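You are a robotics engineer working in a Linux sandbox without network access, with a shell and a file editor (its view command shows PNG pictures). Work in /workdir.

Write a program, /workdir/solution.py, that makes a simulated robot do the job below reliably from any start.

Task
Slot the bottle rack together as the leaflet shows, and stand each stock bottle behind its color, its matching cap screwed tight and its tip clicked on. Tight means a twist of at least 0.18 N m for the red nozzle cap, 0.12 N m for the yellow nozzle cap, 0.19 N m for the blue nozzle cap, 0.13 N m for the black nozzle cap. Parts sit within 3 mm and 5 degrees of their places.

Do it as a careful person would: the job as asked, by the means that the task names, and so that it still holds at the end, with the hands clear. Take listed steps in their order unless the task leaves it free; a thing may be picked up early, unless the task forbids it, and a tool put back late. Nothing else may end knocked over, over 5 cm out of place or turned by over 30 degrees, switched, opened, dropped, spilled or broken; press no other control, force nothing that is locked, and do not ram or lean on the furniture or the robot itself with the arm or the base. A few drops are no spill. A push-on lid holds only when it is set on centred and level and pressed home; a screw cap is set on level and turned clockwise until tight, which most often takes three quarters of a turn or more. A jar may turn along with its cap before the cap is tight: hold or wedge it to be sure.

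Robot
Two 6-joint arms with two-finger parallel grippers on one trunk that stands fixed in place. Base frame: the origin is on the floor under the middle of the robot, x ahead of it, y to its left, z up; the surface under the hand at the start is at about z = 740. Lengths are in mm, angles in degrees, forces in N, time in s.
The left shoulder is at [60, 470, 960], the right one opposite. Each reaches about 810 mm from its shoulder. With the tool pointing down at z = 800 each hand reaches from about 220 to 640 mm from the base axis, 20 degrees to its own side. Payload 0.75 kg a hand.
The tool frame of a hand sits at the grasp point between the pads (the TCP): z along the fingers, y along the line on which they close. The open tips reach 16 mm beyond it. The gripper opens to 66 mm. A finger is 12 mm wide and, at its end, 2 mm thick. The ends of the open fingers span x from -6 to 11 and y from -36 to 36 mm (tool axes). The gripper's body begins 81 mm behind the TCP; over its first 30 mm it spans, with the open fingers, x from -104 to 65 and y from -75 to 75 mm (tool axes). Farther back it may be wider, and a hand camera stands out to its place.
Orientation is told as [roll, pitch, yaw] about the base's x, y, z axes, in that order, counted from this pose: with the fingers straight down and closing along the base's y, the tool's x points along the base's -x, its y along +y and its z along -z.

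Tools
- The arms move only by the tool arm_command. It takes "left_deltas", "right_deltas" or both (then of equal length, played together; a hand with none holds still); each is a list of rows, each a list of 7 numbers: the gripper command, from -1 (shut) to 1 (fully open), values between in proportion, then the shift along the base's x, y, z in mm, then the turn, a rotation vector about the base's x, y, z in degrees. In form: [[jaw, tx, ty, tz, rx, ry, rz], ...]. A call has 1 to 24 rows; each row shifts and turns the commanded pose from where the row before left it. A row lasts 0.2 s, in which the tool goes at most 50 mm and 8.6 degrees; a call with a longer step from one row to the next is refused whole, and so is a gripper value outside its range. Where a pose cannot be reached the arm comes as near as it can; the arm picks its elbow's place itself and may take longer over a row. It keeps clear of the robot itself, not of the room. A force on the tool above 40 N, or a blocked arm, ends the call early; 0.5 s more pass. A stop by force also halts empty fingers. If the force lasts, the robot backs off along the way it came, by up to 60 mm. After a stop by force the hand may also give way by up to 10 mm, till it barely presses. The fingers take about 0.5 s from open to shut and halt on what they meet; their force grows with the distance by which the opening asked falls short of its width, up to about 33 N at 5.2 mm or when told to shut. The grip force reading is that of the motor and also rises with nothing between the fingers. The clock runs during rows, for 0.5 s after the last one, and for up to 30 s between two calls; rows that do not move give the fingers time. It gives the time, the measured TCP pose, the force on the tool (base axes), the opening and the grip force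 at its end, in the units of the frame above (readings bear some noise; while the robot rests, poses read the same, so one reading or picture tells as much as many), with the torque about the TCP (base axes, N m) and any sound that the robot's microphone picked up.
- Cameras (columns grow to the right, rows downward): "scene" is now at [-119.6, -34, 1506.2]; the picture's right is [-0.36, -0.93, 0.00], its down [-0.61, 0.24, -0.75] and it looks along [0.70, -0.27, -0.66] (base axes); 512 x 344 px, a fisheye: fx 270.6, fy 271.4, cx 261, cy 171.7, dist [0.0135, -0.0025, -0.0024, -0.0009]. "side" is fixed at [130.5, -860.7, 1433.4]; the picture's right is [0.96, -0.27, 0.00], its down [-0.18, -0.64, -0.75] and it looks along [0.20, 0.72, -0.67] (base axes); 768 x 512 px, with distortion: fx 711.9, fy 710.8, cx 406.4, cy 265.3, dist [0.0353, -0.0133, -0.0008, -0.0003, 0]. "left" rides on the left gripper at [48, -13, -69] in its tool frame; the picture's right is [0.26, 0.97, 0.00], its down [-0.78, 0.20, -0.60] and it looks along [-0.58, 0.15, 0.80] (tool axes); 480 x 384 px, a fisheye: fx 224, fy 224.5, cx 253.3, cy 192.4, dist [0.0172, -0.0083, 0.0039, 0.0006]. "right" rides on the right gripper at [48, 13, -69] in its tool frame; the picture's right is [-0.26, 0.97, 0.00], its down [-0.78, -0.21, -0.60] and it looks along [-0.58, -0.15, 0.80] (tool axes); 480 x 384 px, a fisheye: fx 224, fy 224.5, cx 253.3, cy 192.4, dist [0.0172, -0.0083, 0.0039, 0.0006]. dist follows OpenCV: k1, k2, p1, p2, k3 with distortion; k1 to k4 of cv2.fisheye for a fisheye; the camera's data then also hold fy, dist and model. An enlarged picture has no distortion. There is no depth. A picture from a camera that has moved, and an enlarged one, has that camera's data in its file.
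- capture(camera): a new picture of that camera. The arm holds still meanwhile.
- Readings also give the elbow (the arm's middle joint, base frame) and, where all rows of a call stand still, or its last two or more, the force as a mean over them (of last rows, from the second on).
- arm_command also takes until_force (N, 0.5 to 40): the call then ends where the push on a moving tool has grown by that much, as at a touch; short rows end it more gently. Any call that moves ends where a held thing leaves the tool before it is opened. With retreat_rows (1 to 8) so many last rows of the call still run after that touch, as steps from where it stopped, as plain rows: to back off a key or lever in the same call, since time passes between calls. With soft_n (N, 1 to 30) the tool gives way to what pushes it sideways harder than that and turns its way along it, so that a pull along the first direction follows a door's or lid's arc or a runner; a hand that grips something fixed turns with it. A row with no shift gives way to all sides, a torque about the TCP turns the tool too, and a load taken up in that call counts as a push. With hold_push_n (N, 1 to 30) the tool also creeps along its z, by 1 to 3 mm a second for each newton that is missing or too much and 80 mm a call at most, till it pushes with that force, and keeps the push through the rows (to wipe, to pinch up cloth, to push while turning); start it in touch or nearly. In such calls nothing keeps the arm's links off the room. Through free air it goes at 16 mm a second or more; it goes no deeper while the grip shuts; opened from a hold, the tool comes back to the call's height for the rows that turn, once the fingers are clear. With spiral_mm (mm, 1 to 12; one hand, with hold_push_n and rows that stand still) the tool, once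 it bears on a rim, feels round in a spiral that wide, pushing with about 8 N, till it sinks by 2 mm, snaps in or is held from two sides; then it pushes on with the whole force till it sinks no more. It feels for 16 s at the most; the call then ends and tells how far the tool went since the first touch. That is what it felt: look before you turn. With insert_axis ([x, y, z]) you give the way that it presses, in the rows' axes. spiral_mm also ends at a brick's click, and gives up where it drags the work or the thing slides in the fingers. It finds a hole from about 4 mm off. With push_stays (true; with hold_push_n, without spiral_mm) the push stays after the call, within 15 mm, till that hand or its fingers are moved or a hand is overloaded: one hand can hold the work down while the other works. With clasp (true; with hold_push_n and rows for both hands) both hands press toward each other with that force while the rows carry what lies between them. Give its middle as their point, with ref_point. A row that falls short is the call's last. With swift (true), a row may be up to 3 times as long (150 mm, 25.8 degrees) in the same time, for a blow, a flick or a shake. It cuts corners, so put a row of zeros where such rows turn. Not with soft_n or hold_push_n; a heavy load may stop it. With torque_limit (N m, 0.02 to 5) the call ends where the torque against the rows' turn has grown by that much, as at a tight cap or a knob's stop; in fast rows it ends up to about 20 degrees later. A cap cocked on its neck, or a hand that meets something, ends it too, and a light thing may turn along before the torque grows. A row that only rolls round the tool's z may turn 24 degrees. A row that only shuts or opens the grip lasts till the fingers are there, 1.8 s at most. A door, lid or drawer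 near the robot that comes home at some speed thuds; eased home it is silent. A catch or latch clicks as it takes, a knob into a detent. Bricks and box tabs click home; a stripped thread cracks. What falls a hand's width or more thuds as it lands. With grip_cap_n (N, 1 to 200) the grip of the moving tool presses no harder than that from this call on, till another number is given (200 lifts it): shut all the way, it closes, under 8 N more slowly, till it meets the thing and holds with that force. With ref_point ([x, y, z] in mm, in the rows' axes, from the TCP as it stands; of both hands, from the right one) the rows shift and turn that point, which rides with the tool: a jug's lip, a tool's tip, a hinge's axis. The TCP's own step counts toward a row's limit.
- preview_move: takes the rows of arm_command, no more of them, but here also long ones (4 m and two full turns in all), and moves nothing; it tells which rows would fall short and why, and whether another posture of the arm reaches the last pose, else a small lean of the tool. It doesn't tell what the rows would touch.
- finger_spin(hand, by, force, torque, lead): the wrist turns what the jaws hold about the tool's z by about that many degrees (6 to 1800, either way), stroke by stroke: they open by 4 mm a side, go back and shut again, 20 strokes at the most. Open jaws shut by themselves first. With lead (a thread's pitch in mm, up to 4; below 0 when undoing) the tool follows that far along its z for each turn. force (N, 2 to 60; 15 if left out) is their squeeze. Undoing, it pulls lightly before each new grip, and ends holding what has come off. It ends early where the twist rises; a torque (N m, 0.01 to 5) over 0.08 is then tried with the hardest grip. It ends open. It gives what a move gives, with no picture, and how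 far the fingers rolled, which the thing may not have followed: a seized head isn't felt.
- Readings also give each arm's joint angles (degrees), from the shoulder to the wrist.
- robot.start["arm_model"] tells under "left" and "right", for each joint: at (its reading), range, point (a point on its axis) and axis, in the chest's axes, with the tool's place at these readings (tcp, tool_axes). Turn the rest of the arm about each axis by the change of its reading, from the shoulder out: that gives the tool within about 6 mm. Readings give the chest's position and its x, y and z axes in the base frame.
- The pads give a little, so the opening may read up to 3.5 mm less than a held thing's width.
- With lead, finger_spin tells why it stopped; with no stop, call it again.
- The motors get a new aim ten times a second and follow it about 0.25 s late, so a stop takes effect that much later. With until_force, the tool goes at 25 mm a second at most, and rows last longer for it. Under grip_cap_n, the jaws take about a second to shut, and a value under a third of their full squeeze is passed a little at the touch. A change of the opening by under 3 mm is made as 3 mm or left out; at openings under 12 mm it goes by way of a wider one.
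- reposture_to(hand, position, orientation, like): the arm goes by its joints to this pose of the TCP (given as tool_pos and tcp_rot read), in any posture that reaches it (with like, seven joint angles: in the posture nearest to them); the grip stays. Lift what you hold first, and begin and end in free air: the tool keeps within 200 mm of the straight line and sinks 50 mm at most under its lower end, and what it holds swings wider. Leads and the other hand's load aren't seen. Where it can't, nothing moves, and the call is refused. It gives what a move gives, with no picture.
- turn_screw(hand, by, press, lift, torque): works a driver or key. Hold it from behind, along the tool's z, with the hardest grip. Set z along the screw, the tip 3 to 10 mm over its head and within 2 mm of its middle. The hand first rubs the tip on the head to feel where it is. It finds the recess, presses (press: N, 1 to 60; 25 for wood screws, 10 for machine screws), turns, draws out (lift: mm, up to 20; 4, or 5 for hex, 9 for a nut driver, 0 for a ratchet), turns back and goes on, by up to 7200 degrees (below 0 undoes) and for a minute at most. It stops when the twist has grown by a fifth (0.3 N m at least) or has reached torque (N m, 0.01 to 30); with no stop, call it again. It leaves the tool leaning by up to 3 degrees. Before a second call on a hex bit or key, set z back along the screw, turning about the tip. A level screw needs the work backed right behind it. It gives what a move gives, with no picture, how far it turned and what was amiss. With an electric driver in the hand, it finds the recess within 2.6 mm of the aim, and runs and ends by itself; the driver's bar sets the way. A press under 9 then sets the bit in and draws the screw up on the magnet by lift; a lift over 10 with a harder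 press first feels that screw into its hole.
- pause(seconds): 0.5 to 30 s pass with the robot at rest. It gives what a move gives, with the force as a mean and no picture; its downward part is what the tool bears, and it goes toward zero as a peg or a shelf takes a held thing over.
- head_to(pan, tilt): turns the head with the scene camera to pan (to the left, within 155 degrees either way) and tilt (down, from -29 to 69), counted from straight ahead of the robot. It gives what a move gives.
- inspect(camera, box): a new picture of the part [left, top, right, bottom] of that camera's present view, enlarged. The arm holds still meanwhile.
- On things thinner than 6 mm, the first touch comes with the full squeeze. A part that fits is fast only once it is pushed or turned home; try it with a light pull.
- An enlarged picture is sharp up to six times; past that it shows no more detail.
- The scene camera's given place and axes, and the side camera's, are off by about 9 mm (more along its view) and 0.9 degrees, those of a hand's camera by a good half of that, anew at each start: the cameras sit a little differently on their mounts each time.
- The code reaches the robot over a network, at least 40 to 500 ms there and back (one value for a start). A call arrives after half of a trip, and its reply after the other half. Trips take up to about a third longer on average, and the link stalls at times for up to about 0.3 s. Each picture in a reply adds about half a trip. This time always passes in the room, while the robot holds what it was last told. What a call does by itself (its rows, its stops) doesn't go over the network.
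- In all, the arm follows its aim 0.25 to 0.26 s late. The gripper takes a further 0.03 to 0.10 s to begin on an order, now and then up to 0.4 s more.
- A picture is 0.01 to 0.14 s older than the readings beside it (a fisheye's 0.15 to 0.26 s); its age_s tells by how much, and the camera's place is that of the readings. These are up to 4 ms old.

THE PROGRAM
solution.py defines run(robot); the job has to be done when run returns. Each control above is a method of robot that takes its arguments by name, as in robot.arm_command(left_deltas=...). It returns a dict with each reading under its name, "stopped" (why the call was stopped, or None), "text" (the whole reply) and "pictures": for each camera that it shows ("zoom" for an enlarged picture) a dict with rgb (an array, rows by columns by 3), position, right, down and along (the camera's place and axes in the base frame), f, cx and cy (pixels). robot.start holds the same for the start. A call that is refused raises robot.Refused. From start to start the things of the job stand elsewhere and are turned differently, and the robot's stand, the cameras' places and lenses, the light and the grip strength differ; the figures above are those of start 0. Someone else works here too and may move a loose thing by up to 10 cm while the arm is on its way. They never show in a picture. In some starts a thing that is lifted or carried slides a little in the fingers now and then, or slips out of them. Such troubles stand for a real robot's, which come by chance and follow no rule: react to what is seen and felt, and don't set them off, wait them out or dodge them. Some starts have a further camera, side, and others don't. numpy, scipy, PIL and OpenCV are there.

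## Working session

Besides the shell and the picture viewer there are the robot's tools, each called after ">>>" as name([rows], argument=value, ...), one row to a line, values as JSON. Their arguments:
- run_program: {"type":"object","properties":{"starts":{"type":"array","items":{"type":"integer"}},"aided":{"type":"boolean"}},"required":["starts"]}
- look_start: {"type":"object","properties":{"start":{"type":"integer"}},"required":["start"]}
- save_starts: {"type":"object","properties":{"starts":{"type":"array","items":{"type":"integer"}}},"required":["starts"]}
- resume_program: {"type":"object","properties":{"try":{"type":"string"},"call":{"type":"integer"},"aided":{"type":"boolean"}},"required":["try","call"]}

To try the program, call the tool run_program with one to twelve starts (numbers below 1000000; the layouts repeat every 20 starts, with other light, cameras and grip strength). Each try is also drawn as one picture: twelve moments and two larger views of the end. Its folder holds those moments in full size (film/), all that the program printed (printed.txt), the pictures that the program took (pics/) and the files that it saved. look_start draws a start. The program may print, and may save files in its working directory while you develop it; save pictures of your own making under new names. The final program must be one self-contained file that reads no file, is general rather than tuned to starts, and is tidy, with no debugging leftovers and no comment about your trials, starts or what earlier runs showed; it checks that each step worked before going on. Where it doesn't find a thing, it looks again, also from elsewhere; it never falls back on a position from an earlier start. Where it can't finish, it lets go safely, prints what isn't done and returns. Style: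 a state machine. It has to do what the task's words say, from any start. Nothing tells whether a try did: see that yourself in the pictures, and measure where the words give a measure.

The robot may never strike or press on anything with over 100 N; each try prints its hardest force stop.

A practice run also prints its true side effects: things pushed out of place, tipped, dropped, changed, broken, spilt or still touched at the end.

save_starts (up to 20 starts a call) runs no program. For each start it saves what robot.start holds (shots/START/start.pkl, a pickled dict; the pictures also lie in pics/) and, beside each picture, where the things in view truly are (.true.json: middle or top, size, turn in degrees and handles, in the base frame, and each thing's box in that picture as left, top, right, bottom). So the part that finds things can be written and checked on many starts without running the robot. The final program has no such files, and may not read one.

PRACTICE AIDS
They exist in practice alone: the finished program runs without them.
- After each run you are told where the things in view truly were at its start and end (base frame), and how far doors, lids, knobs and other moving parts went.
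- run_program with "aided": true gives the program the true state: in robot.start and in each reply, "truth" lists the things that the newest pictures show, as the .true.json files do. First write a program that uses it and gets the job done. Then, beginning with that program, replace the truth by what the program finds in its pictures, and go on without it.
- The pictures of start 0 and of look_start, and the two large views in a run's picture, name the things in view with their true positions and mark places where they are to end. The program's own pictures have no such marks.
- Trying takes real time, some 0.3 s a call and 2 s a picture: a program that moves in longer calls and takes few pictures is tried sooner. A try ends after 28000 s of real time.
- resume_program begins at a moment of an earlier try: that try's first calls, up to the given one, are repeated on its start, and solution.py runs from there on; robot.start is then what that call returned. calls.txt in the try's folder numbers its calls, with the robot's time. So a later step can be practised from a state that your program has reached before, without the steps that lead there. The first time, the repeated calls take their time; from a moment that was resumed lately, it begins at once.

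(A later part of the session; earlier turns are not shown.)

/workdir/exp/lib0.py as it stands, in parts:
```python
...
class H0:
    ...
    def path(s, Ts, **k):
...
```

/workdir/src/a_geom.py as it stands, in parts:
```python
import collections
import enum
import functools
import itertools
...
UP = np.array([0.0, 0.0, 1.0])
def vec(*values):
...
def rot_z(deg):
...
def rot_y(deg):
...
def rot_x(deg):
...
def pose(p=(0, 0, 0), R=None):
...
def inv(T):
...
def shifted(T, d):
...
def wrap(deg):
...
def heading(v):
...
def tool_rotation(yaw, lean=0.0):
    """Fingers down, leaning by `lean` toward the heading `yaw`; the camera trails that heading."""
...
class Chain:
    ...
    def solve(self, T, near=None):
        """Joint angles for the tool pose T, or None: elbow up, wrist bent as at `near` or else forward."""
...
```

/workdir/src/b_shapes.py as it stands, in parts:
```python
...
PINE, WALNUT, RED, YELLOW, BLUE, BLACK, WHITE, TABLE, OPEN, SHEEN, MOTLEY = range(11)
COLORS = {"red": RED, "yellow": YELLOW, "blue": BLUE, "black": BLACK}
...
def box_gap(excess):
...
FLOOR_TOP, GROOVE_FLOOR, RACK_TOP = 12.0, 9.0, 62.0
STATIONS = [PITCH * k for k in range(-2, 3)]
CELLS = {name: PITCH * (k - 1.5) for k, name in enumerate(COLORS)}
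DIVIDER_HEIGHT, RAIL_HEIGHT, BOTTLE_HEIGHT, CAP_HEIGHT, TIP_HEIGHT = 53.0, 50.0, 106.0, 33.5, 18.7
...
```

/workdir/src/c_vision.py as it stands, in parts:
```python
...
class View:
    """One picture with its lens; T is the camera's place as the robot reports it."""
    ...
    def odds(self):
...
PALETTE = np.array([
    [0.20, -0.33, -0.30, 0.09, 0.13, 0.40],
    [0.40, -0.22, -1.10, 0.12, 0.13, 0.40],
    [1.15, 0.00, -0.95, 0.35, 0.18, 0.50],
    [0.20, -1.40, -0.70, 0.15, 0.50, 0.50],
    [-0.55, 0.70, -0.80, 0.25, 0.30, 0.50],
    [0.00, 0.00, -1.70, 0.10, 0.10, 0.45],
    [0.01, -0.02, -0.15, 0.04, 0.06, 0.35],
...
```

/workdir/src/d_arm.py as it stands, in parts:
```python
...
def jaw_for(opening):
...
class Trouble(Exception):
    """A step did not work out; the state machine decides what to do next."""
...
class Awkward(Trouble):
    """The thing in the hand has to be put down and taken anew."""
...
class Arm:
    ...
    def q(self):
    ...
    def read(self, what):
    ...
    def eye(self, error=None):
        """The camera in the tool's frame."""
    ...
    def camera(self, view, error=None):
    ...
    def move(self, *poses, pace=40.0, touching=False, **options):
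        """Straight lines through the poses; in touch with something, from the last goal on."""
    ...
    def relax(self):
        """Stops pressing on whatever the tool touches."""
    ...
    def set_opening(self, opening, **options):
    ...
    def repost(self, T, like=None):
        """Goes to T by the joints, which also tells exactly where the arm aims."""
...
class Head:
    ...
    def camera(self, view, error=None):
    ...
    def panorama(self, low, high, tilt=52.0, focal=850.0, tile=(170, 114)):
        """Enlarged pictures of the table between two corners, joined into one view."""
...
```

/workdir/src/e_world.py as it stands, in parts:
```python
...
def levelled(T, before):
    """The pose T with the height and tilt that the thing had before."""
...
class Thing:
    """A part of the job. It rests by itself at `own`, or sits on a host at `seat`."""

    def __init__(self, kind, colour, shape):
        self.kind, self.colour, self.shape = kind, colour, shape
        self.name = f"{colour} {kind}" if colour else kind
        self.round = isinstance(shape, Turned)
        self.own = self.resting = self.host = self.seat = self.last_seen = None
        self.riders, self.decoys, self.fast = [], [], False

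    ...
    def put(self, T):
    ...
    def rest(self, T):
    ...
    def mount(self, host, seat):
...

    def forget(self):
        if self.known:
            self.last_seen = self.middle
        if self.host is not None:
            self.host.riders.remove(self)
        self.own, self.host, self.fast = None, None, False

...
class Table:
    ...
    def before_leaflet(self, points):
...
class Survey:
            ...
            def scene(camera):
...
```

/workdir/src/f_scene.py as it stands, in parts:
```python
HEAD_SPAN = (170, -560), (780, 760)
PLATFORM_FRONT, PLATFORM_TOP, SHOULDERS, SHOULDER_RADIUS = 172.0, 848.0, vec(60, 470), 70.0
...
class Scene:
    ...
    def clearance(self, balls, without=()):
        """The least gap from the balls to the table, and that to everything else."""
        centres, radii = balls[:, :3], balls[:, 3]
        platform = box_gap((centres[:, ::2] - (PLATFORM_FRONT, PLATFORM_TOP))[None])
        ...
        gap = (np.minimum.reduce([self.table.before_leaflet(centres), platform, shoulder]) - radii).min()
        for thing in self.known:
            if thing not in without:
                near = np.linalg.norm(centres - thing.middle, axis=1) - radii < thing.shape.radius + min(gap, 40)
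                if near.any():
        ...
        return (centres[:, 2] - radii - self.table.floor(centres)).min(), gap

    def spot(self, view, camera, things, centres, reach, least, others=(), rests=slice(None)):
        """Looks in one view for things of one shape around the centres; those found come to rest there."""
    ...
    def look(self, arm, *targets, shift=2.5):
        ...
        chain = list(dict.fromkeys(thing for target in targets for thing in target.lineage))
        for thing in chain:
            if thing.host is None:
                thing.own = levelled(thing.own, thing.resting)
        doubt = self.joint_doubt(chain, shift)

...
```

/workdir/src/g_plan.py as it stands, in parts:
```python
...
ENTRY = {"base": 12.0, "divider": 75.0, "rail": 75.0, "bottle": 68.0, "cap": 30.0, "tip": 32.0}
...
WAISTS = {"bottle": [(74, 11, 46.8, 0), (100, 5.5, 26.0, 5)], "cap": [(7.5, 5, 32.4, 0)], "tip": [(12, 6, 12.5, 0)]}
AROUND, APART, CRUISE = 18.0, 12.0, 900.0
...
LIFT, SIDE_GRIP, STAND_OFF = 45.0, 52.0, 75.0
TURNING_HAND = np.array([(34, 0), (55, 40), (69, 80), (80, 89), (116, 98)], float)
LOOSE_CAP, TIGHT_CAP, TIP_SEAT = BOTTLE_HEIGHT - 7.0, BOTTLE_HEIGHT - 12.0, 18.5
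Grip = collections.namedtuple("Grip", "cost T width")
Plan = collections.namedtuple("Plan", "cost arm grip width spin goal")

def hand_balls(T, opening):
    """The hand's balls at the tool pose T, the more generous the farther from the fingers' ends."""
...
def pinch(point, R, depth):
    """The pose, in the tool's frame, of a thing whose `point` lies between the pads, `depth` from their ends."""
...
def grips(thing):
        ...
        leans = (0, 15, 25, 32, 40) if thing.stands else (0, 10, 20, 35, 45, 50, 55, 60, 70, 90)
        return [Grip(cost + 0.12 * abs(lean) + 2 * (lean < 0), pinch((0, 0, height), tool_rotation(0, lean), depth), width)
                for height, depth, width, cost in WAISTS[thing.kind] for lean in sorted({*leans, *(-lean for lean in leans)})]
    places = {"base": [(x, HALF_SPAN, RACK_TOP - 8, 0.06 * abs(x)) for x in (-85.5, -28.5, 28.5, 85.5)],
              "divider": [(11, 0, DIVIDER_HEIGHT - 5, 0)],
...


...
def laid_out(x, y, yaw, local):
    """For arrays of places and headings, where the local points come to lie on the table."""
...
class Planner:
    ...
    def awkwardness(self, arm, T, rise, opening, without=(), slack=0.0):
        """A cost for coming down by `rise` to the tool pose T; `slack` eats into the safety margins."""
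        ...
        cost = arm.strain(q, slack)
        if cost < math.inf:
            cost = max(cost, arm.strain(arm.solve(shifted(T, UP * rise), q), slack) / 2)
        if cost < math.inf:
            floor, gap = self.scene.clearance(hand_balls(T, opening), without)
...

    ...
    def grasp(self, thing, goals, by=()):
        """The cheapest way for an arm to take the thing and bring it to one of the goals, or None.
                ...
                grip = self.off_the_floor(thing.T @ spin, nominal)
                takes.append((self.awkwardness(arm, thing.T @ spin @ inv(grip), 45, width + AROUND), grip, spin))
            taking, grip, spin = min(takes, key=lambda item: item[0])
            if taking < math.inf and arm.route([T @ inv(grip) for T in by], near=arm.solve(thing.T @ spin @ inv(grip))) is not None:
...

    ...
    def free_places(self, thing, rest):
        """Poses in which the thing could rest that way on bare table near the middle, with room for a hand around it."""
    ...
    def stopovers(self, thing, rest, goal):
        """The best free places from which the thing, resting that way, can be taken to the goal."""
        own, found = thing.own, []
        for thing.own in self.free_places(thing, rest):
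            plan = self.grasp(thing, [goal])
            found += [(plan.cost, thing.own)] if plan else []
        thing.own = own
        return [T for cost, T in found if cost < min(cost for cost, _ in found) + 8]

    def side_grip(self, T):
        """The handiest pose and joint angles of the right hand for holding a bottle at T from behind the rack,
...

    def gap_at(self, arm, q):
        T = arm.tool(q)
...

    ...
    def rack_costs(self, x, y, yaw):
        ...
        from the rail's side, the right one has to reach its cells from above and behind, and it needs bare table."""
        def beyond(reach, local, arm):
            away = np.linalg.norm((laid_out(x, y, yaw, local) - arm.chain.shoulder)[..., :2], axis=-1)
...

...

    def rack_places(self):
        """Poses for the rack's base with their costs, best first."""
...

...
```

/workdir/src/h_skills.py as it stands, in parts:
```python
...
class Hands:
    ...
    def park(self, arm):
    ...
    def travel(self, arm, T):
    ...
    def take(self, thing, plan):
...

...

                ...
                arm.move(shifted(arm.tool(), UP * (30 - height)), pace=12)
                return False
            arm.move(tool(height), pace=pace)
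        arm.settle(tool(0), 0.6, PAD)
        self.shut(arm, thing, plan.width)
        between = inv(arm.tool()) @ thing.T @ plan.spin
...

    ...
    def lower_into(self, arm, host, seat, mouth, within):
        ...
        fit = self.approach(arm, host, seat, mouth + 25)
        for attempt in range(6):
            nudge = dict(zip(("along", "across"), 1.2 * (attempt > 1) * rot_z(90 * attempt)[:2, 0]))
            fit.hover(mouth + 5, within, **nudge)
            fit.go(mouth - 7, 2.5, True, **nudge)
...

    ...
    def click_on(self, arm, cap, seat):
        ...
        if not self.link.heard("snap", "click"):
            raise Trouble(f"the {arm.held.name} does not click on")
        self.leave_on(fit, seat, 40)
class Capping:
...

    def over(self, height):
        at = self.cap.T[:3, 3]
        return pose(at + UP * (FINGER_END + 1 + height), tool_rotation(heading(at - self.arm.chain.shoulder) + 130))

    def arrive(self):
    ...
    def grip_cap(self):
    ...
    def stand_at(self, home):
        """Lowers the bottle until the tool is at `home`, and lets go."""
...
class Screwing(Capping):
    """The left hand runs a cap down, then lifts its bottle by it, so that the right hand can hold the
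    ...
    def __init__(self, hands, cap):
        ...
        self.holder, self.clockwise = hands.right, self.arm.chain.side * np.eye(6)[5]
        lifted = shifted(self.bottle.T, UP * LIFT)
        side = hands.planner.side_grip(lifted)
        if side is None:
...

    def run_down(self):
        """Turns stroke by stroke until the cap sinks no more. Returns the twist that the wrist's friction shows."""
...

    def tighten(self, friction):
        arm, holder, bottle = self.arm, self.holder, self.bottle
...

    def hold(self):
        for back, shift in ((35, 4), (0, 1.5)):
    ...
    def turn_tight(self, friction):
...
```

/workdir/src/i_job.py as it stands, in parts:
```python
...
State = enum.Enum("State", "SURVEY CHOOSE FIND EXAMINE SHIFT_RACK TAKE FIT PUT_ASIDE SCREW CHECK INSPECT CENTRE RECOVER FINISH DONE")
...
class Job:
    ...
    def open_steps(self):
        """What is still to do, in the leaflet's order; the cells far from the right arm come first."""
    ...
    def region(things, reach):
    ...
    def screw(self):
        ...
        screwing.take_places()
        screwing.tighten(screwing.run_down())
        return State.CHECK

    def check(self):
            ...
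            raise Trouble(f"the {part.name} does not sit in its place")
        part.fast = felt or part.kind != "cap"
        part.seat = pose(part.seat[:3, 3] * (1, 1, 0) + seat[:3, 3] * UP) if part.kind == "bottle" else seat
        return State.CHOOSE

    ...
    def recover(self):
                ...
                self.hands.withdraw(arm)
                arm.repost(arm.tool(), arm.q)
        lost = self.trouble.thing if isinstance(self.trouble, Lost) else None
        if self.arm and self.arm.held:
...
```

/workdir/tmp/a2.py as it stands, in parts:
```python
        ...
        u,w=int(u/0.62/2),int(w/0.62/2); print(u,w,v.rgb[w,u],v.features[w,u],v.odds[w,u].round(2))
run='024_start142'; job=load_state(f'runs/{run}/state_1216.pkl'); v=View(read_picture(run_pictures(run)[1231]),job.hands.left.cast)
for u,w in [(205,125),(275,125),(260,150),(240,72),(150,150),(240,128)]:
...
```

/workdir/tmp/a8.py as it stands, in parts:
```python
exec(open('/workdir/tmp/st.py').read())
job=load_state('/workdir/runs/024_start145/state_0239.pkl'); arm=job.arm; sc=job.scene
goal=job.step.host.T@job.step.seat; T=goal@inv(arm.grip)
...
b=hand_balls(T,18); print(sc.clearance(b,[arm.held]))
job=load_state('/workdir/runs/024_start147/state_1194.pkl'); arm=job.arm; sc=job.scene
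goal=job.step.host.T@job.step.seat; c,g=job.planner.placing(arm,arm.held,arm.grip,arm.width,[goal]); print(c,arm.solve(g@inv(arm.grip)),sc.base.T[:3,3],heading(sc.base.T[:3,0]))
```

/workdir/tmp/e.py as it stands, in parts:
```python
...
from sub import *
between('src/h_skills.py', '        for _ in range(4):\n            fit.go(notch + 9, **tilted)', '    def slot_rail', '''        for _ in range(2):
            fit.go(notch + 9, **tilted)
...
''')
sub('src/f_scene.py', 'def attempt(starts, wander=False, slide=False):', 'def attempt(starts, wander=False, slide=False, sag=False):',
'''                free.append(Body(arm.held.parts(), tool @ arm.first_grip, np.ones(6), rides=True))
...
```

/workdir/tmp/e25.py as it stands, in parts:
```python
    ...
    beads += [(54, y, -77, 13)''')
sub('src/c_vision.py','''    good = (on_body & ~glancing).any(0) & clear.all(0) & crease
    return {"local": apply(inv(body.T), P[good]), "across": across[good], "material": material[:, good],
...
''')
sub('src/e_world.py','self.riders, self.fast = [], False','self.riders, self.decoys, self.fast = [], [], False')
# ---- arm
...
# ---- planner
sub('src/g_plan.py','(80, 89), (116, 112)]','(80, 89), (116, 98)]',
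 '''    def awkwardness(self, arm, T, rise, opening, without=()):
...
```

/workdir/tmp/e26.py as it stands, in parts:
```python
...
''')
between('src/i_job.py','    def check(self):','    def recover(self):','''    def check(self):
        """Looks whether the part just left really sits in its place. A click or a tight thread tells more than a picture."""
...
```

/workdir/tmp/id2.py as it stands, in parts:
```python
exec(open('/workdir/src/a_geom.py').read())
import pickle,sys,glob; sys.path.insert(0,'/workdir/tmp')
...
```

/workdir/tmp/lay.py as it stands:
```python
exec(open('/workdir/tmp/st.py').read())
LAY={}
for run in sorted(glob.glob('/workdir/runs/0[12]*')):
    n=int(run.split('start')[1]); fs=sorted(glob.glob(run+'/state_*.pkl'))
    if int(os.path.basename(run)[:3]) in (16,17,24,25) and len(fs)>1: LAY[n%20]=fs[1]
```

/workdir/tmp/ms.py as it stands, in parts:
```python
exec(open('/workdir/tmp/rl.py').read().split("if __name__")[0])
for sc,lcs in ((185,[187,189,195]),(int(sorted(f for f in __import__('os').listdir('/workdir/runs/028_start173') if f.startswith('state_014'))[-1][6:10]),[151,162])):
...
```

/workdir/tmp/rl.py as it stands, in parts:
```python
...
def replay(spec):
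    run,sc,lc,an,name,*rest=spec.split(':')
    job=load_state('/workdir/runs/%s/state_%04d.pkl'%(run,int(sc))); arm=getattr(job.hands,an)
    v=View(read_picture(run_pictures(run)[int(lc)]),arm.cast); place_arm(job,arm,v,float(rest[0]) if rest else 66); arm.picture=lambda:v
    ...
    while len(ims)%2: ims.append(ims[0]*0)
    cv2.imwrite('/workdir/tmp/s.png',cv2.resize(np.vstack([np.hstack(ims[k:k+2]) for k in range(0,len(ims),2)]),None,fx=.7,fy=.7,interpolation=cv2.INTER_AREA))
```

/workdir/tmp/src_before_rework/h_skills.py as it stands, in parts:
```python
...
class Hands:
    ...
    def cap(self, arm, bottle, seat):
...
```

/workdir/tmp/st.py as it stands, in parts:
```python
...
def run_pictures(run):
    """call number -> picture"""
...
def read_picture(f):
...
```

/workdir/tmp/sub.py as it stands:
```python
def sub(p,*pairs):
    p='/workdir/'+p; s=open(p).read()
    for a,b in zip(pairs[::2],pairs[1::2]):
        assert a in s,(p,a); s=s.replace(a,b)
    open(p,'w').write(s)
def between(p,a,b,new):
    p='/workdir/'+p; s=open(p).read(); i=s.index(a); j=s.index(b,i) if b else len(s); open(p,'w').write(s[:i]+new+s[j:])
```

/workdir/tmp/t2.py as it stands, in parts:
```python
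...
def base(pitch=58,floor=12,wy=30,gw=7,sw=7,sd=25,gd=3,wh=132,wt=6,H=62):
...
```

```bash
cd /workdir && export OMP_NUM_THREADS=1 OPENBLAS_NUM_THREADS=1 && cat tmp/env.py | head -12 && python - <<'E'
import sys; sys.path.insert(0,'tmp')
from sub import *
sub('src/e_world.py','''    def forget(self):''','''    def fasten(self, seat):
        """Takes it to sit on that seat for good; a bottle keeps its play in the cell."""
        self.fast, self.resting = True, seat
        self.calm()

    def calm(self):
        """Drops what a picture cannot have told: a thing that rests is level, and one that is fast is on its seat."""
        if self.host is None:
            self.own = levelled(self.own, self.resting)
        elif self.fast:
            self.seat = levelled(self.seat, self.resting) if self.kind == "bottle" else self.resting

    def forget(self):''')
sub('src/f_scene.py','''        for thing in chain:
            if thing.host is None:
                thing.own = levelled(thing.own, thing.resting)
''','''        for thing in self.known:
            thing.calm()
''')
sub('src/i_job.py','''        part.fast = felt or part.kind != "cap"
        part.seat = pose(part.seat[:3, 3] * (1, 1, 0) + seat[:3, 3] * UP) if part.kind == "bottle" else seat
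''','''        if felt or part.kind != "cap":
            part.fasten(seat)
        else:
            part.seat = seat
''')
E
cat > tmp/bc.py <<'E'
import re
__name__='x'
exec(open('/workdir/tmp/rl.py').read())
_ls=load_state
def load_state(p):
    job=_ls(p)
    for t in job.scene.things:
        if t.fast and t.host: t.resting={'bottle':pose((0,0,FLOOR_TOP)),'cap':pose((0,0,TIGHT_CAP)),'tip':pose((0,0,TIP_SEAT))}.get(t.kind,t.seat)
    return job
if len(sys.argv)>1: exec(sys.argv[1])
for run,sc,lc in (('024_start142',1229,1231),('024_start145',915,917),('024_start147',1341,1343),('025_start169',1082,1084),('025_start169',1082,1086),('025_start169',1230,1234),('025_start166',908,910),('025_start168',1076,1079)):
    j=load_state('/workdir/runs/%s/state_%04d.pkl'%(run,sc))
    j=replay('%s:%d:%d:%s:black_cap:11.5'%(run,sc,lc,j.arm.name))
    print('     cap in base',(inv(j.scene.base.T)@j.scene.caps['black'].T)[:3,3].round(1))
out=[cv2.resize((255*(im[110:440,350:680]/255.)**.6).astype('uint8'),None,fx=1.1,fy=1.1) for im in ims]
cv2.imwrite('/workdir/tmp/s.png',np.vstack([np.hstack(out[k:k+4]) for k in (0,4)]))
E
./build.py dev; python tmp/bc.py | sed 's/\[[-0-9. ]*\]//;s/| HELD.*//' | cut -c1-150
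```

```text
import sys,pickle,glob,time,os; sys.path.insert(0,'/workdir/tmp')
for f in sorted(glob.glob('/workdir/src/[a-y]_*.py')): exec(compile(open(f).read(),f,'exec'))
exec(open('/workdir/tmp/draw.py').read())
from sheet import sheet
from truth import truth
np.set_printoptions(precision=2,suppress=True,linewidth=200)
2649 lines
  look base 0.88/148  | black bottle 0.80/31 [ 2.1 -2.5 -0.5 -0.8 -0.7 -0.3] | black cap 0.92/72 [ 1.  -1.  -0.3 -1.7 -1.1 -0.3] 
     cap in base 
  look base 0.83/264  | black bottle 0.68/34 [-1.6  0.4  0.2  0.6  0.4  0.2] | black cap 0.74/67 [-1.  -0.8  0.   1.5  1.   0.2] 
     cap in base 
  look base 0.84/276  | black bottle 0.65/26 [-1.9 -0.4  0.6  0.4  0.1  0. ] | black cap 0.83/64 [-1.7 -1.1  0.7  0.7  0.3  0. ] 
     cap in base 
  look base 0.80/246  | black bottle 0.87/38 [-1.1  0.   0.6  0.4  0.   0. ] | black cap 0.63/63 [-1.1 -0.8  0.7  0.4 -0.   0. ] 
     cap in base 
  look base 0.80/234  | black bottle 0.84/38 [-1.2 -0.6  0.8  0.2  0.6  0.1] | black cap 0.56/55 [ 0.2 -1.4  1.4  0.4  1.1  0.1] 
     cap in base 
  look base 0.76/244  | black bottle 0.69/45 [-0.  -1.6  0.7  0.1  0.3  0. ] | black cap 0.73/64 [ 0.5 -1.9  0.7 -0.   0.5  0. ] 
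     cap in base 
  look base 0.89/291  | black bottle 0.79/33 [-1.9 -0.2  1.3  0.3  0.4  0.3] | black cap 0.95/69 [-1.2 -1.   1.5  1.   0.6  0.3] 
     cap in base 
  look base 0.79/232  | black bottle 0.51/43 [ 1.   1.2  1.  -0.  -0.1 -0. ] | black cap 0.92/76 [ 0.7  1.4  1.1 -0.1  0.  -0. ] 
     cap in base 
```

View /workdir/tmp/s.png

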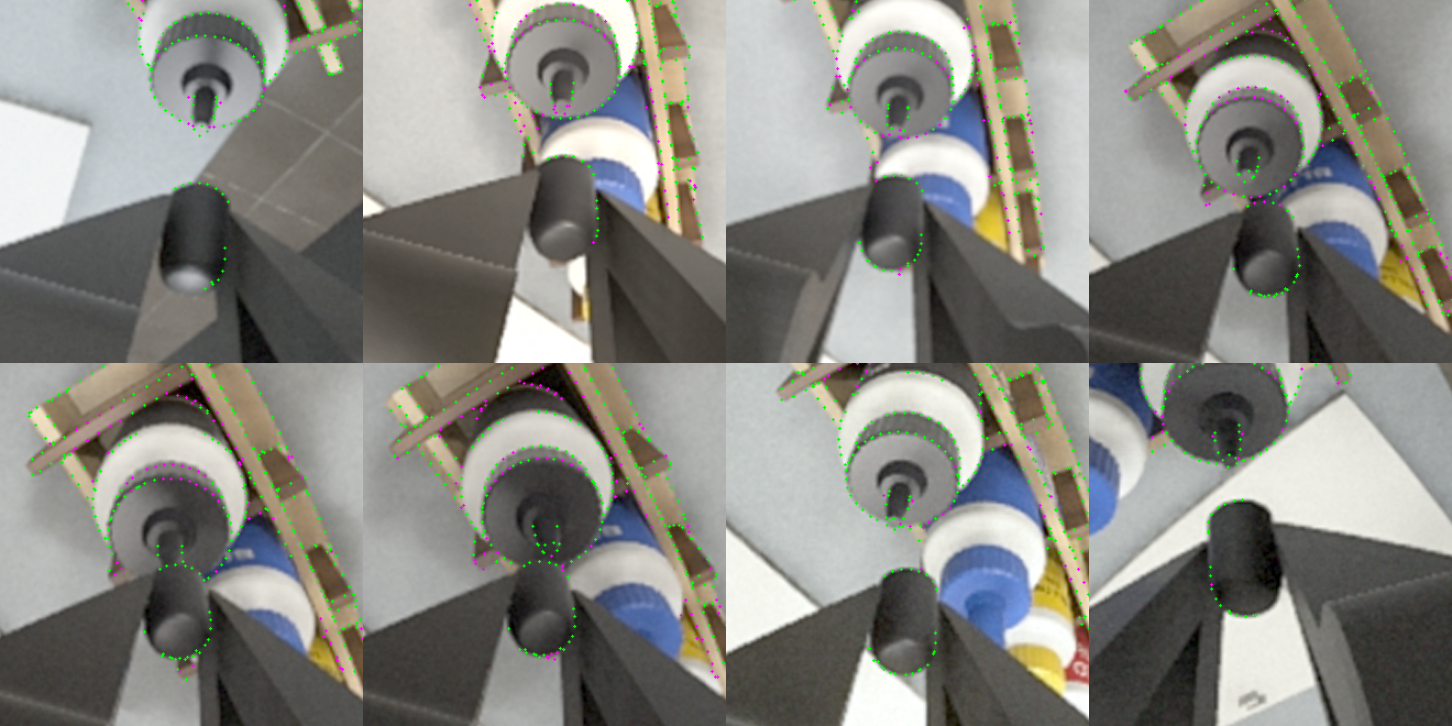

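```bash
cd /workdir && export OMP_NUM_THREADS=1 OPENBLAS_NUM_THREADS=1 && f(){ python tmp/bc.py "$1" | awk '/look/{match($0,/bottle [0-9.]*/);b=substr($0,RSTART+7,4);match($0,/cap [0-9.]*/);printf "%s/%s ",b,substr($0,RSTART+4,4)} /cap in base/{sub(/.*base/,"");printf "%s; ",$0} END{print ""}'; }; f "pass"; f "PALETTE[BLACK]=(0,0,-1.45,0.08,0.09,0.55)";  f "CAP['black'].materials[1]=SHEEN"; f "PALETTE[BLACK]=(0,0,-1.3,0.07,0.08,0.55)"; python - <<'E'
exec(open('/workdir/tmp/st.py').read())
job=load_state('/workdir/runs/025_start169/state_1082.pkl')
v=View(read_picture(run_pictures('025_start169')[1086]),job.arm.cast)
for y in range(88,125,2): print(y,v.features[y,249].round(2),v.odds[y,249,[BLACK,WHITE,TABLE]].round(2),end=' | ' if y%4 else '\n')
E
```

```text
0.80/0.92  [ 83.5  -0.4 106.3]; 0.68/0.74  [ 85.2   0.6 105.5]; 0.65/0.83  [ 86.2  -1.4 106.2]; 0.87/0.63  [ 85.    0.5 106.4]; 0.84/0.56  [ 84.    0.8 107. ]; 0.69/0.73  [ 83.2   3.  106.1]; 0.79/0.95  [ 83.9  -0.2 106.1]; 0.51/0.92  [ 83.7  -2.1 106.4]; 
0.77/0.96  [ 83.6  -0.3 106.4]; 0.61/0.86  [ 85.2   0.6 105.4]; 0.72/0.86  [ 86.2  -1.4 106.2]; 0.83/0.75  [ 84.9   0.5 106.2]; 0.78/0.82  [ 84.5   0.5 106. ]; 0.68/0.84  [ 83.2   3.  106. ]; 0.79/0.94  [ 83.9  -0.2 106. ]; 0.56/0.92  [ 83.6  -2.1 106.4]; 
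0.81/0.95  [ 83.7  -0.7 106. ]; 0.63/0.84  [ 84.7   0.8 105.2]; 0.66/0.79  [ 85.9  -1.2 106.1]; 0.84/0.88  [ 85.2   0.3 106.6]; 0.77/0.92  [ 84.7   0.5 106. ]; 0.67/0.87  [ 83.4   3.  106.1]; 0.77/0.92  [ 83.6   0.1 105.8]; 0.47/0.97  [ 83.7  -2.  106.6]; 
0.82/0.96  [ 83.5  -0.4 106.3]; 0.64/0.88  [ 85.2   0.6 105.4]; 0.72/0.86  [ 86.2  -1.3 106.2]; 0.84/0.82  [ 84.9   0.5 106.3]; 0.77/0.88  [ 84.5   0.5 105.9]; 0.70/0.86  [ 83.2   3.1 106. ]; 0.77/0.97  [ 83.9  -0.2 106. ]; 0.56/0.93  [ 83.6  -2.1 106.4]; 
88 [-0.   -0.01  0.19] [0.   0.95 0.04]
90 [-0.   -0.    0.19] [0.   0.95 0.05] | 92 [ 0.   -0.    0.17] [0.   0.96 0.04]
94 [ 0.   -0.    0.12] [0.   0.96 0.04] | 96 [0.   0.   0.08] [0.   0.96 0.04]
98 [0.   0.   0.02] [0.   0.94 0.05] | 100 [ 0.01  0.   -0.51] [0.01 0.91 0.07]
102 [ 0.01 -0.01 -0.73] [0.06 0.82 0.11] | 104 [ 0.    0.   -0.81] [0.12 0.7  0.16]
106 [ 0.01  0.02 -1.29] [0.87 0.08 0.04] | 108 [ 0.05  0.08 -1.62] [0.97 0.01 0.01]
110 [ 0.04  0.06 -1.53] [0.97 0.02 0.01] | 112 [ 0.02  0.04 -1.39] [0.93 0.04 0.02]
114 [ 0.01  0.04 -1.23] [0.81 0.11 0.06] | 116 [-0.01  0.04 -1.12] [0.62 0.18 0.19]
118 [ 0.01  0.05 -1.08] [0.6  0.24 0.14] | 120 [ 0.01  0.03 -1.3 ] [0.87 0.07 0.04]
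122 [ 0.    0.1  -1.86] [0.98 0.   0.01] | 124 [ 0.01  0.11 -1.87] [0.98 0.   0.  ]
```

```bash
cd /workdir && export OMP_NUM_THREADS=1 OPENBLAS_NUM_THREADS=1 && cat > tmp/bs.py <<'E'
exec(open('/workdir/tmp/st.py').read())
def note(*a): pass
def pano(run,job):
    P=run_pictures(run); fs=[P[k] for k in sorted(P)]
    fs=[f for f in fs if 'scene' in f or 'zoom' in f]
    class L:
        def call(s,c,**k):
            if c=='head_to': return
            return {'pictures':{'scene' if c=='capture' else 'zoom':read_picture(fs.pop(0))}}
    job.head.link=L(); return job.head.panorama(*HEAD_SPAN)
if __name__=='__main__':
  for run in sys.argv[1:]:
    f=sorted(glob.glob('/workdir/runs/%s/state_*.pkl'%run))[1]; out=[]
    for row in ((0,0,-1.7,.1,.1,.45),(0,0,-1.35,.075,.085,.55)):
        PALETTE[BLACK]=row; job=load_state(f); sc=job.scene; v=pano(run,job); s=''
        for t,reg,rests in ((sc.bottles['black'],(HEAD_SPAN,(0,0)),slice(1)),(sc.caps['black'],job.region(sc.bottles.values(),280),slice(1)),(sc.tips['black'],job.region(sc.caps.values(),170),slice(None))):
            old=t.own; m=t.middle if t.known else vec(0,0,0); t.forget()
            _f=find
            def find(*a,**k):
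                global R
                a=list(a); a[6]=2; R=_f(*a,**k); return R
            sc.spot(v,job.head.camera(v),[t],*reg,0.0,rests=rests); find=_f
            s+='%s %.2f/%.2f d%.0f; '%(t.kind,R[0][0],R[1][0] if len(R)>1 else 0,np.linalg.norm(t.middle-m))
            if old is not None: t.rest(old)
        out.append(s)
    print(run[4:],' || '.join(out),flush=True)
E
(python tmp/bs.py 025_start161 025_start163 025_start164 025_start166 025_start168 025_start169 024_start140 024_start142 024_start145> tmp/a.txt &  python tmp/bs.py 025_start171 025_start173 025_start174 025_start176 025_start178 025_start179 024_start147 024_start151 024_start156 > tmp/b.txt; wait); cat tmp/a.txt tmp/b.txt
```

```text
start161 bottle 0.83/0.17 d1; cap 0.70/0.00 d0; tip 0.57/0.00 d0;  || bottle 0.82/0.23 d1; cap 0.78/0.32 d0; tip 0.66/0.19 d0; 
start163 bottle 0.93/0.26 d0; cap 0.85/0.20 d0; tip 0.72/0.43 d0;  || bottle 0.92/0.27 d0; cap 0.88/0.33 d0; tip 0.78/0.42 d0; 
start164 bottle 0.86/0.36 d1; cap 0.71/0.27 d0; tip 0.62/0.00 d0;  || bottle 0.88/0.34 d1; cap 0.78/0.38 d0; tip 0.72/0.00 d0; 
start166 bottle 0.84/0.23 d1; cap 0.72/0.17 d1; tip 0.63/0.00 d0;  || bottle 0.85/0.20 d2; cap 0.80/0.23 d1; tip 0.72/0.00 d0; 
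start168 bottle 0.84/0.25 d1; cap 0.74/0.19 d0; tip 0.67/0.00 d0;  || bottle 0.86/0.23 d1; cap 0.82/0.32 d1; tip 0.74/0.21 d3; 
start169 bottle 0.87/0.21 d1; cap 0.75/0.18 d1; tip 0.73/0.19 d0;  || bottle 0.89/0.24 d1; cap 0.81/0.39 d1; tip 0.78/0.26 d0; 
start140 bottle 0.88/0.24 d1; cap 0.85/0.12 d0; tip 0.69/0.36 d0;  || bottle 0.90/0.24 d1; cap 0.89/0.33 d0; tip 0.71/0.39 d1; 
start142 bottle 0.92/0.24 d0; cap 0.76/0.39 d0; tip 0.66/0.36 d0;  || bottle 0.92/0.23 d0; cap 0.83/0.25 d0; tip 0.75/0.43 d0; 
start145 bottle 0.81/0.23 d0; cap 0.71/0.31 d0; tip 0.63/0.37 d0;  || bottle 0.84/0.25 d0; cap 0.79/0.36 d0; tip 0.71/0.41 d0; 
start171 bottle 0.86/0.25 d1; cap 0.79/0.17 d1; tip 0.65/0.25 d0;  || bottle 0.89/0.26 d1; cap 0.83/0.27 d1; tip 0.74/0.25 d0; 
start173 bottle 0.86/0.25 d0; cap 0.80/0.16 d0; tip 0.72/0.33 d0;  || bottle 0.87/0.26 d0; cap 0.84/0.30 d0; tip 0.78/0.34 d0; 
start174 bottle 0.82/0.21 d1; cap 0.72/0.00 d1; tip 0.62/0.00 d0;  || bottle 0.84/0.22 d1; cap 0.79/0.30 d1; tip 0.72/0.20 d0; 
start176 bottle 0.88/0.25 d0; cap 0.81/0.17 d0; tip 0.65/0.00 d0;  || bottle 0.89/0.22 d0; cap 0.85/0.35 d0; tip 0.70/0.25 d1; 
start178 bottle 0.82/0.27 d1; cap 0.77/0.18 d0; tip 0.65/0.00 d0;  || bottle 0.84/0.24 d1; cap 0.82/0.25 d0; tip 0.73/0.16 d0; 
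start179 bottle 0.82/0.25 d1; cap 0.72/0.18 d1; tip 0.64/0.00 d0;  || bottle 0.84/0.23 d1; cap 0.82/0.26 d1; tip 0.72/0.20 d0; 
start147 bottle 0.81/0.24 d0; cap 0.70/0.13 d1; tip 0.62/0.00 d0;  || bottle 0.84/0.21 d1; cap 0.78/0.26 d1; tip 0.70/0.19 d0; 
start151 bottle 0.89/0.25 d1; cap 0.79/0.15 d0; tip 0.70/0.27 d0;  || bottle 0.90/0.24 d1; cap 0.85/0.26 d0; tip 0.77/0.28 d0; 
start156 bottle 0.86/0.25 d0; cap 0.80/0.14 d0; tip 0.71/0.00 d0;  || bottle 0.86/0.25 d0; cap 0.85/0.22 d0; tip 0.73/0.20 d0; 
```

```bash
cd /workdir && export OMP_NUM_THREADS=1 OPENBLAS_NUM_THREADS=1 && head -20 src/a_geom.py && python - <<'E'
import sys; sys.path.insert(0,'tmp')
from sub import *
sub('src/c_vision.py','[0.00, 0.00, -1.70, 0.10, 0.10, 0.45]','[0.00, 0.00, -1.35, 0.075, 0.085, 0.55]')
sub('src/e_world.py','self.own = self.resting = self.host = self.seat = self.last_seen = None','self.own = self.resting = self.host = self.seat = self.last_seen = self.shunned = None',
 '''    """A part of the job. It rests by itself at `own`, or sits on a host at `seat`."""''','''    """A part of the job. It rests by itself at `own`, or sits on a host at `seat`. `shunned` is
    a line along which the fingers failed to close on it."""''',
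 'self.own, self.host, self.fast = None, None, False','self.own, self.host, self.shunned, self.fast = None, None, None, False')
sub('src/g_plan.py','''        return [Grip(cost + 0.12 * abs(lean) + 2 * (lean < 0), pinch((0, 0, height), tool_rotation(0, lean), depth), width)
                for height, depth, width, cost in WAISTS[thing.kind] for lean in sorted({*leans, *(-lean for lean in leans)})]
''','''        endwise = [Grip(10 + 0.12 * abs(lean), pinch(thing.shape.middle, rot_x(side) @ tool_rotation(0, 90) @ rot_z(0) if False else tool_rotation(0, 90) @ rot_z(side) @ rot_y(lean), 5), TIP_HEIGHT)
                   for side in (90, -90) for lean in (0, -20, 20, -35, 35) if thing.kind == "tip" and not thing.stands]
        return endwise + [Grip(cost + 0.12 * abs(lean) + 2 * (lean < 0), pinch((0, 0, height), tool_rotation(0, lean), depth), width)
                          for height, depth, width, cost in WAISTS[thing.kind] for lean in sorted({*leans, *(-lean for lean in leans)})]
'''.replace('rot_x(side) @ tool_rotation(0, 90) @ rot_z(0) if False else ',''),
'''                takes.append((self.awkwardness(arm, thing.T @ spin @ inv(grip), 45, width + AROUND), grip, spin))
''','''                tool = thing.T @ spin @ inv(grip)
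                shunned = thing.shunned is not None and abs(tool[:3, 1] @ thing.shunned) > 0.8
                takes.append((math.inf if shunned else self.awkwardness(arm, tool, 45, width + AROUND), grip, spin))
''',
'''        own, found = thing.own, []
        for thing.own in self.free_places(thing, rest):
            plan = self.grasp(thing, [goal])
            found += [(plan.cost, thing.own)] if plan else []
        thing.own = own
''','''        own, shunned, thing.shunned, found = thing.own, thing.shunned, None, []
        for thing.own in self.free_places(thing, rest):
            plan = self.grasp(thing, [goal])
            found += [(plan.cost, thing.own)] if plan else []
        thing.own, thing.shunned = own, shunned
''',
'''TURNING_HAND =''','''ALOFT = [vec(x, y, 892) for x in (310, 350) for y in (20, 70, 120)]
TURNING_HAND =''',
'''Plan = collections''','''Side = collections.namedtuple("Side", "cost place tool posture")
Plan = collections''')
between('src/g_plan.py','    def side_grip(self, T):','    def gap_at(','''    def side_grip(self, bottle, place, bearing):
        """The handiest way for the right hand to hold the bottle, lifted to that place, from the side and under
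        the left hand; or None. The tool's pose is told from the bottle's foot."""
        arm, options = self.right, []
        lifted = [thing for thing in self.scene.known if bottle in thing.lineage]
        for lean, askew in itertools.product((79, 83, 87), range(-16, 17, 4)):
            tool = pose(place) @ inv(pinch((0, 0, SIDE_GRIP), tool_rotation(bearing + askew, lean), 6))
            waiting = tool @ pose((0, 0, -STAND_OFF))
            balls = np.vstack([hand_balls(tool, 55), hand_balls(waiting, 55)])
            beside, above = np.linalg.norm(balls[:, :2] - place[:2], axis=1), balls[:, 2] - place[2] - TIGHT_CAP
            apart = (box_gap(np.dstack([beside - TURNING_HAND[:, :1], TURNING_HAND[:, 1:] - above])) - balls[:, 3]).min()
            gap = min(apart, *self.scene.clearance(balls, lifted))
            for bend in (1, -1) if gap > -1 else ():
                like = bend * np.eye(6)[4]
                strain = max(arm.strain(arm.solve(U, like)) for U in (tool, waiting))
                cost = strain + 8 * (bend * arm.q[4] < 0) + 0.3 * abs(askew) + 2 * max(0, 12 - gap)
                options += [Side(cost, place, shifted(tool, -place), arm.solve(waiting, like))] * (cost < math.inf)
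        return min(options, key=lambda side: side.cost, default=None)

    def side_grip_aloft(self, bottle):
        """The same in free air over the table's middle, for a cell that the right hand can't get behind."""
        sides = [self.side_grip(bottle, place, heading(place - self.right.chain.shoulder)) for place in ALOFT]
        return min(filter(None, sides), key=lambda side: side.cost, default=None)

''')
between('src/g_plan.py','        def beyond(reach, local, arm):','    def rack_places(','''        def beyond(reach, points, arm):
            return np.maximum(0, np.linalg.norm((points - arm.chain.shoulder)[..., :2], axis=-1) - reach)

        table, left, right = self.scene.table, self.left, self.right
        cells, wrists, waiting = (laid_out(x, y, yaw, [(at, behind) for at in CELLS.values()]) for behind in (0, 197, 197 + STAND_OFF))
        stations = laid_out(x, y, yaw, [(at, 0) for at in STATIONS])
        room = table.room(laid_out(x, y, yaw, list(itertools.product(np.linspace(-132, 132, 7), (-48, 0, 48))))).min(-1)
        ahead = np.minimum(table.before_leaflet(stations).min(-1), table.before_leaflet(wrists).min(-1))
        outward = np.degrees(np.arctan2(y - left.chain.shoulder[1], x - left.chain.shoulder[0]))
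        from_above = 0.3 * beyond(600, cells, right).max(-1) + 1.5 * np.minimum(beyond(700, cells, right), 30).max(-1)
        from_behind = 3.0 * beyond(535, wrists, right) + 1.5 * np.maximum(0, PLATFORM_FRONT + 10 - waiting[..., 0])
        return (from_above + np.minimum(from_behind, 30).sum(-1)
                + 1.0 * beyond(550, stations, left).max(-1) + 6.0 * beyond(550, cells, left).max(-1) + 0.4 * np.abs(wrap(yaw + 90 - outward))
                + 2.0 * np.maximum(0, 14 - room) + 1000 * (room < 1) + 1.0 * np.maximum(0, 95 - ahead))

''')
sub('src/h_skills.py','''                return False
            arm.move(tool(height), pace=pace)
''','''                return False
            thing.shunned = None if height else tool(0)[:3, 1]
            arm.move(tool(height), pace=pace)
''',
'''        for attempt in range(6):
            nudge = dict(zip(("along", "across"), 1.2 * (attempt > 1) * rot_z(90 * attempt)[:2, 0]))
''','''        for bearing in (None, None, 0, 180, 60, 240, 120, 300):
            nudge = {} if bearing is None else dict(zip(("along", "across"), 2 * rot_z(bearing)[:2, 0]))
''',
'''            raise Trouble(f"the {arm.held.name} does not click on")''','''            raise Awkward(f"the {arm.held.name} does not click on")''',
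'''    def over(self, height):
        at = self.cap.T[:3, 3]
''','''    def over(self, height, at=None):
        """The tool's pose that far over its grip on the cap, which may be thought at another place."""
        at = self.cap.T[:3, 3] if at is None else at
''')
between('src/h_skills.py','''        lifted = shifted(self.bottle.T, UP * LIFT)
        side''','    def run_down(','''        self.side = hands.planner.side_grip(self.bottle, self.bottle.T[:3, 3] + UP * LIFT, heading(self.scene.base.T[:3, 1]) + 180)
        self.in_cell = self.side is not None
        self.side = self.side or hands.planner.side_grip_aloft(self.bottle)
        if self.side is None:
            raise Trouble(f"the {self.bottle.name} can't be held from the side")
        note("side", self.in_cell, self.side.place.round(), round(self.side.cost), self.side.posture.round())  # dev

    def beside(self, back, lift=0.0):
        return shifted(self.side.tool, self.bottle.T[:3, 3] + UP * lift) @ pose((0, 0, -back))

    @property
    def twist(self):
        return abs(self.arm.read("ft_torque")[2])

    def take_places(self):
        self.holder.jaw = jaw_for(55)
        if not self.in_cell:
            self.hands.park(self.holder)
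        else:
            if np.abs(self.holder.q - self.side.posture).max() > 45:
                self.hands.park(self.arm)
            self.hands.planner.travel(self.holder, self.beside(STAND_OFF, LIFT), self.side.posture)
        self.arrive()

''')
between('src/h_skills.py','    def tighten(self, friction):','    def hold(self):','''    def tighten_in_cell(self, friction):
        arm, bottle = self.arm, self.bottle
        self.grip_cap()
        seat, low = bottle.seat, arm.tool()
        home = low[:3, 3] - self.astray
        try:
            arm.move(shifted(low, UP * LIFT), pace=7)
            bottle.fast = False
            bottle.put(shifted(bottle.T, (arm.tool() - low)[:3, 3]))
            self.tighten(friction)
        finally:
            bottle.seat, bottle.fast = seat, True
            self.stand_at(home)

    def tighten_aloft(self, friction):
        """Leaves the bottle hanging in the left hand."""
        arm, bottle, planner = self.arm, self.bottle, self.hands.planner
        goal = self.over(0, self.side.place + self.cap.seat[:3, 3])
        self.grip_cap()
        arm.held, arm.grip = bottle, inv(arm.tool()) @ bottle.T
        arm.first_grip = arm.grip
        bottle.forget()
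        arm.move(shifted(arm.tool(), UP * ENTRY["bottle"]), pace=7)
        planner.travel(arm, goal)
        bottle.rest(arm.load)
        try:
            planner.travel(self.holder, self.beside(STAND_OFF), self.side.posture)
            self.tighten(friction)
        finally:
            bottle.forget()

    def tighten(self, friction):
        waiting = self.beside(STAND_OFF)
        try:
            self.hold()
            self.turn_tight(friction)
        finally:
            self.arm.relax()
            self.holder.set_opening(55)
            self.holder.move(waiting, pace=10)

''')
sub('src/i_job.py','''        screwing.tighten(screwing.run_down())
        return State.CHECK
''','''        if screwing.in_cell:
            screwing.tighten_in_cell(screwing.run_down())
            return State.CHECK
        screwing.tighten_aloft(screwing.run_down())
        self.part.fasten(self.step.seat)
        self.step, self.part, self.fittings = self.open_steps()[0], screwing.bottle, 0
        return State.FIT
''','''                arm.repost(arm.tool(), arm.q)
''','''                with contextlib.suppress(Trouble):
                    arm.repost(arm.tool(), arm.q)
''')
sub('src/a_geom.py','import collections\n','import collections\nimport contextlib\n')
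E
cat > tmp/t1.py <<'E'
exec(open('/workdir/tmp/lay.py').read())
def note(*a): pass
for k in (0,1,2,3,4,8,9,19):
    job=load_state(LAY[k]); tb=job.scene.table; sc=job.scene
    c,T=job.planner.rack_places()[0]; sc.base.rest(T)
    for col in COLORS:
        sc.bottles[col].mount(sc.base,pose((CELLS[col],0,FLOOR_TOP))); sc.caps[col].mount(sc.bottles[col],pose((0,0,LOOSE_CAP)))
    job.link.reading=dict(job.link.reading)
    out=[]
    for col in COLORS:
        s=Screwing(job.hands,sc.caps[col]); L=job.hands.left
        out.append('%s %s%.0f L%.0f'%(col[:3],'' if s.in_cell else 'ALOFT%s '%s.side.place[:2],s.side.cost,max(L.strain(L.solve(s.over(h))) for h in (0,48 if s.in_cell else 68))))
    print(k,'cost %.0f'%c,T[:2,3],round(heading(T[:3,0])),' | '.join(out))
print([round(L.strain(L.solve(s.over(0,p+UP*94)))) for p in ALOFT])
E
python tmp/t1.py
```

```text
import collections
import enum
import functools
import itertools
import math
import numpy as np
import cv2
from scipy.linalg import block_diag
from scipy.ndimage import median_filter
from scipy.spatial import ConvexHull
from scipy.spatial.transform import Rotation

DOWN = np.diag([-1.0, 1.0, -1.0])
UP = np.array([0.0, 0.0, 1.0])


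def vec(*values):
    return np.array(values, float)

Traceback (most recent call last):
  File "/workdir/tmp/t1.py", line 11, in <module>
    s=Screwing(job.hands,sc.caps[col]); L=job.hands.left
  File "/workdir/src/h_skills.py", line 380, in __init__
    self.side = hands.planner.side_grip(self.bottle, self.bottle.T[:3, 3] + UP * LIFT, heading(self.scene.base.T[:3, 1]) + 180)
                ~~~~~~~~~~~~~~~~~~~~~~~^^^^^^^^^^^^^^^^^^^^^^^^^^^^^^^^^^^^^^^^^^^^^^^^^^^^^^^^^^^^^^^^^^^^^^^^^^^^^^^^^^^^^^^^
  File "/workdir/src/g_plan.py", line 161, in side_grip
    options += [Side(cost, place, shifted(tool, -place), arm.solve(waiting, like))] * (cost < math.inf)
               ~~~~~~~~~~~~~~~~~~~~~~~~~~~~~~~~~~~~~~~~~~~~~~~~~~~~~~~~~~~~~~~~~~~~~^~~~~~~~~~~~~~~~~~~
TypeError: can't multiply sequence by non-int of type 'numpy.bool'
```

```bash
cd /workdir && export OMP_NUM_THREADS=1 OPENBLAS_NUM_THREADS=1 && python - <<'E'
import sys; sys.path.insert(0,'tmp')
from sub import *
sub('src/g_plan.py','''                options += [Side(cost, place, shifted(tool, -place), arm.solve(waiting, like))] * (cost < math.inf)
''','''                if cost < math.inf:
                    options.append(Side(cost, place, shifted(tool, -place), arm.solve(waiting, like)))
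''')
E
python tmp/t1.py
```

```text
0 cost 74 [370.  90.] 180 red 25 L4 | yel 29 L3 | blu 29 L3 | bla 24 L3
1 cost 72 [380. 110.] 172 red 26 L4 | yel 29 L3 | blu 28 L3 | bla 25 L3
2 cost 143 [400. 150.] 150 red 25 L4 | yel 25 L3 | blu 25 L3 | bla 34 L3
3 cost 44 [340.  10.] -150 red 35 L4 | yel 26 L3 | blu 26 L3 | bla 25 L3
4 cost 221 [450. 100.] -135 red ALOFT[350.  20.] 8 L5 | yel ALOFT[350.  20.] 8 L3 | blu ALOFT[350.  20.] 8 L3 | bla 23 L3
8 cost 150 [400.  50.] -143 red ALOFT[310.  20.] 8 L5 | yel ALOFT[310.  20.] 8 L3 | blu 30 L3 | bla 24 L3
9 cost 61 [370. 120.] 172 red 26 L3 | yel 28 L3 | blu 27 L3 | bla 27 L3
19 cost 73 [380. 110.] 172 red 26 L4 | yel 29 L3 | blu 28 L3 | bla 25 L3
[3, 3, 3, 9, 3, 3]
```

```bash
cd /workdir && export OMP_NUM_THREADS=1 OPENBLAS_NUM_THREADS=1 && cat tmp/mock.py | cut -c1-220
```

```text
exec(open('/workdir/tmp/env.py').read()); exec(open('/workdir/exp/dev.py').read())
os.makedirs('/tmp/mock',exist_ok=True)
class Mock:
    class Refused(Exception): pass
    def __init__(s,n):
        s.start=pickle.load(open(f'/workdir/shots/{n%20}/start.pkl','rb')); s.r={k:v for k,v in s.start.items() if k.startswith(('left','right'))}; s.r.update(stopped=None,clock=0)
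        s.ch={h:Chain(s.start['arm_model'][h],vec(*s.start['chest position'])) for h in ('left','right')}; s.cmd={}; s.run=f'/workdir/runs/016_start{n}'; s.start['pictures']['scene']=load(s.run+'/pics/000_scene.png'); s.
    def set(s,h):
        n=read_joints(s.r,h); qs=[s.ch[h].solve(s.cmd[h],np.r_[n[:4],b,n[5]]) for b in (1,-1)]; assert qs[0] is not None,'unreachable'; q=min(qs,key=lambda q:np.abs(q-n).sum())
        T=s.ch[h].forward(q); s.r=dict(s.r); s.r.update({h+'_tool_pos':T[:3,3],h+'_tcp_rot':pose_angles(T),h+'_joint angles':np.insert(q,2,0)}); return s.r
    def reposture_to(s,hand,position,orientation,like):
        s.cmd[hand]=read_pose({'x_tool_pos':position,'x_tcp_rot':orientation},'x'); s.r[hand+'_joint angles']=like; return s.set(hand)
    def arm_command(s,**k):
        h='left' if 'left_deltas' in k else 'right'
        for row in k[h+'_deltas']:
            s.cmd[h]=nudged(s.cmd[h],np.array(row[1:]),s.cmd[h][:3,3]); s.set(h); s.r['clock']+=.2
        s.r['clock']+=.8; w=getattr(s.job.hands,h).width
        s.r[h+'_opening']=(row[0]+1)*33 or w; return s.r
    def head_to(s,**k): return {}
    def capture(s,camera): return dict(pictures={camera:load(sorted(glob.glob(s.run+'/pics/*scene.png'))[-1]) if camera=='scene' else s.start['pictures'][camera]})
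    def inspect(s,**k): return dict(pictures=dict(zoom=load(s.zs.pop(0))))
class B: seen=100; agreement=1
def fakelook(self,arm,*t,**k): arm.link.robot.r['clock']+=1.5; return collections.defaultdict(B)
Link.heard=lambda *a:True
def rd(s): s.grip_cap(); s.arm.send([s.arm.bearing(s.arm.q+280*s.clockwise,20)]); s.cap.seat=pose((0,0,TIGHT_CAP)); s.hands.let_go(s.arm,20); return .1
Screwing.run_down=rd; Screwing.twist=1.0
Scene.look=fakelook
Survey.seat_camera=lambda *a:True
_abs=Survey.absorb; Survey.absorb=lambda s,eye,v,t,f=1500: [1]
Hands.examine=lambda s,t:None
GIVE*=0; Arm.lead=lambda s,q,way=0:q
if __name__=='__main__':
  for n in map(int,sys.argv[1:]):
    os.makedirs(f'/tmp/mock/{n}',exist_ok=True); os.chdir(f'/tmp/mock/{n}'); DEV.update(log=None,calls=0,start=None)
    m=Mock(n); job=m.job=Job(m); t0=time.time()
    if os.path.exists('survey.pkl'):
        for a in job.hands.arms: a.repost(job.hands.parking(a))
        d=pickle.load(open('survey.pkl','rb')); d['arms']=[dict(held=None)]*2; restore(job,d); job.tries['surveyed']=1
    else:
        job.survey(); pickle.dump(plain(job),open('survey.pkl','wb'))
    print('##',n,[t.name for t in job.scene.things if not t.known],[t.name for t in job.scene.known if not t.stands],round(time.time()-t0))
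    try: job.run(State.CHOOSE)
    except Exception: print(traceback.format_exc()[-700:])
    print('clock',round(m.r['clock']),'calls',DEV['calls'],'cpu',round(time.time()-t0))
```

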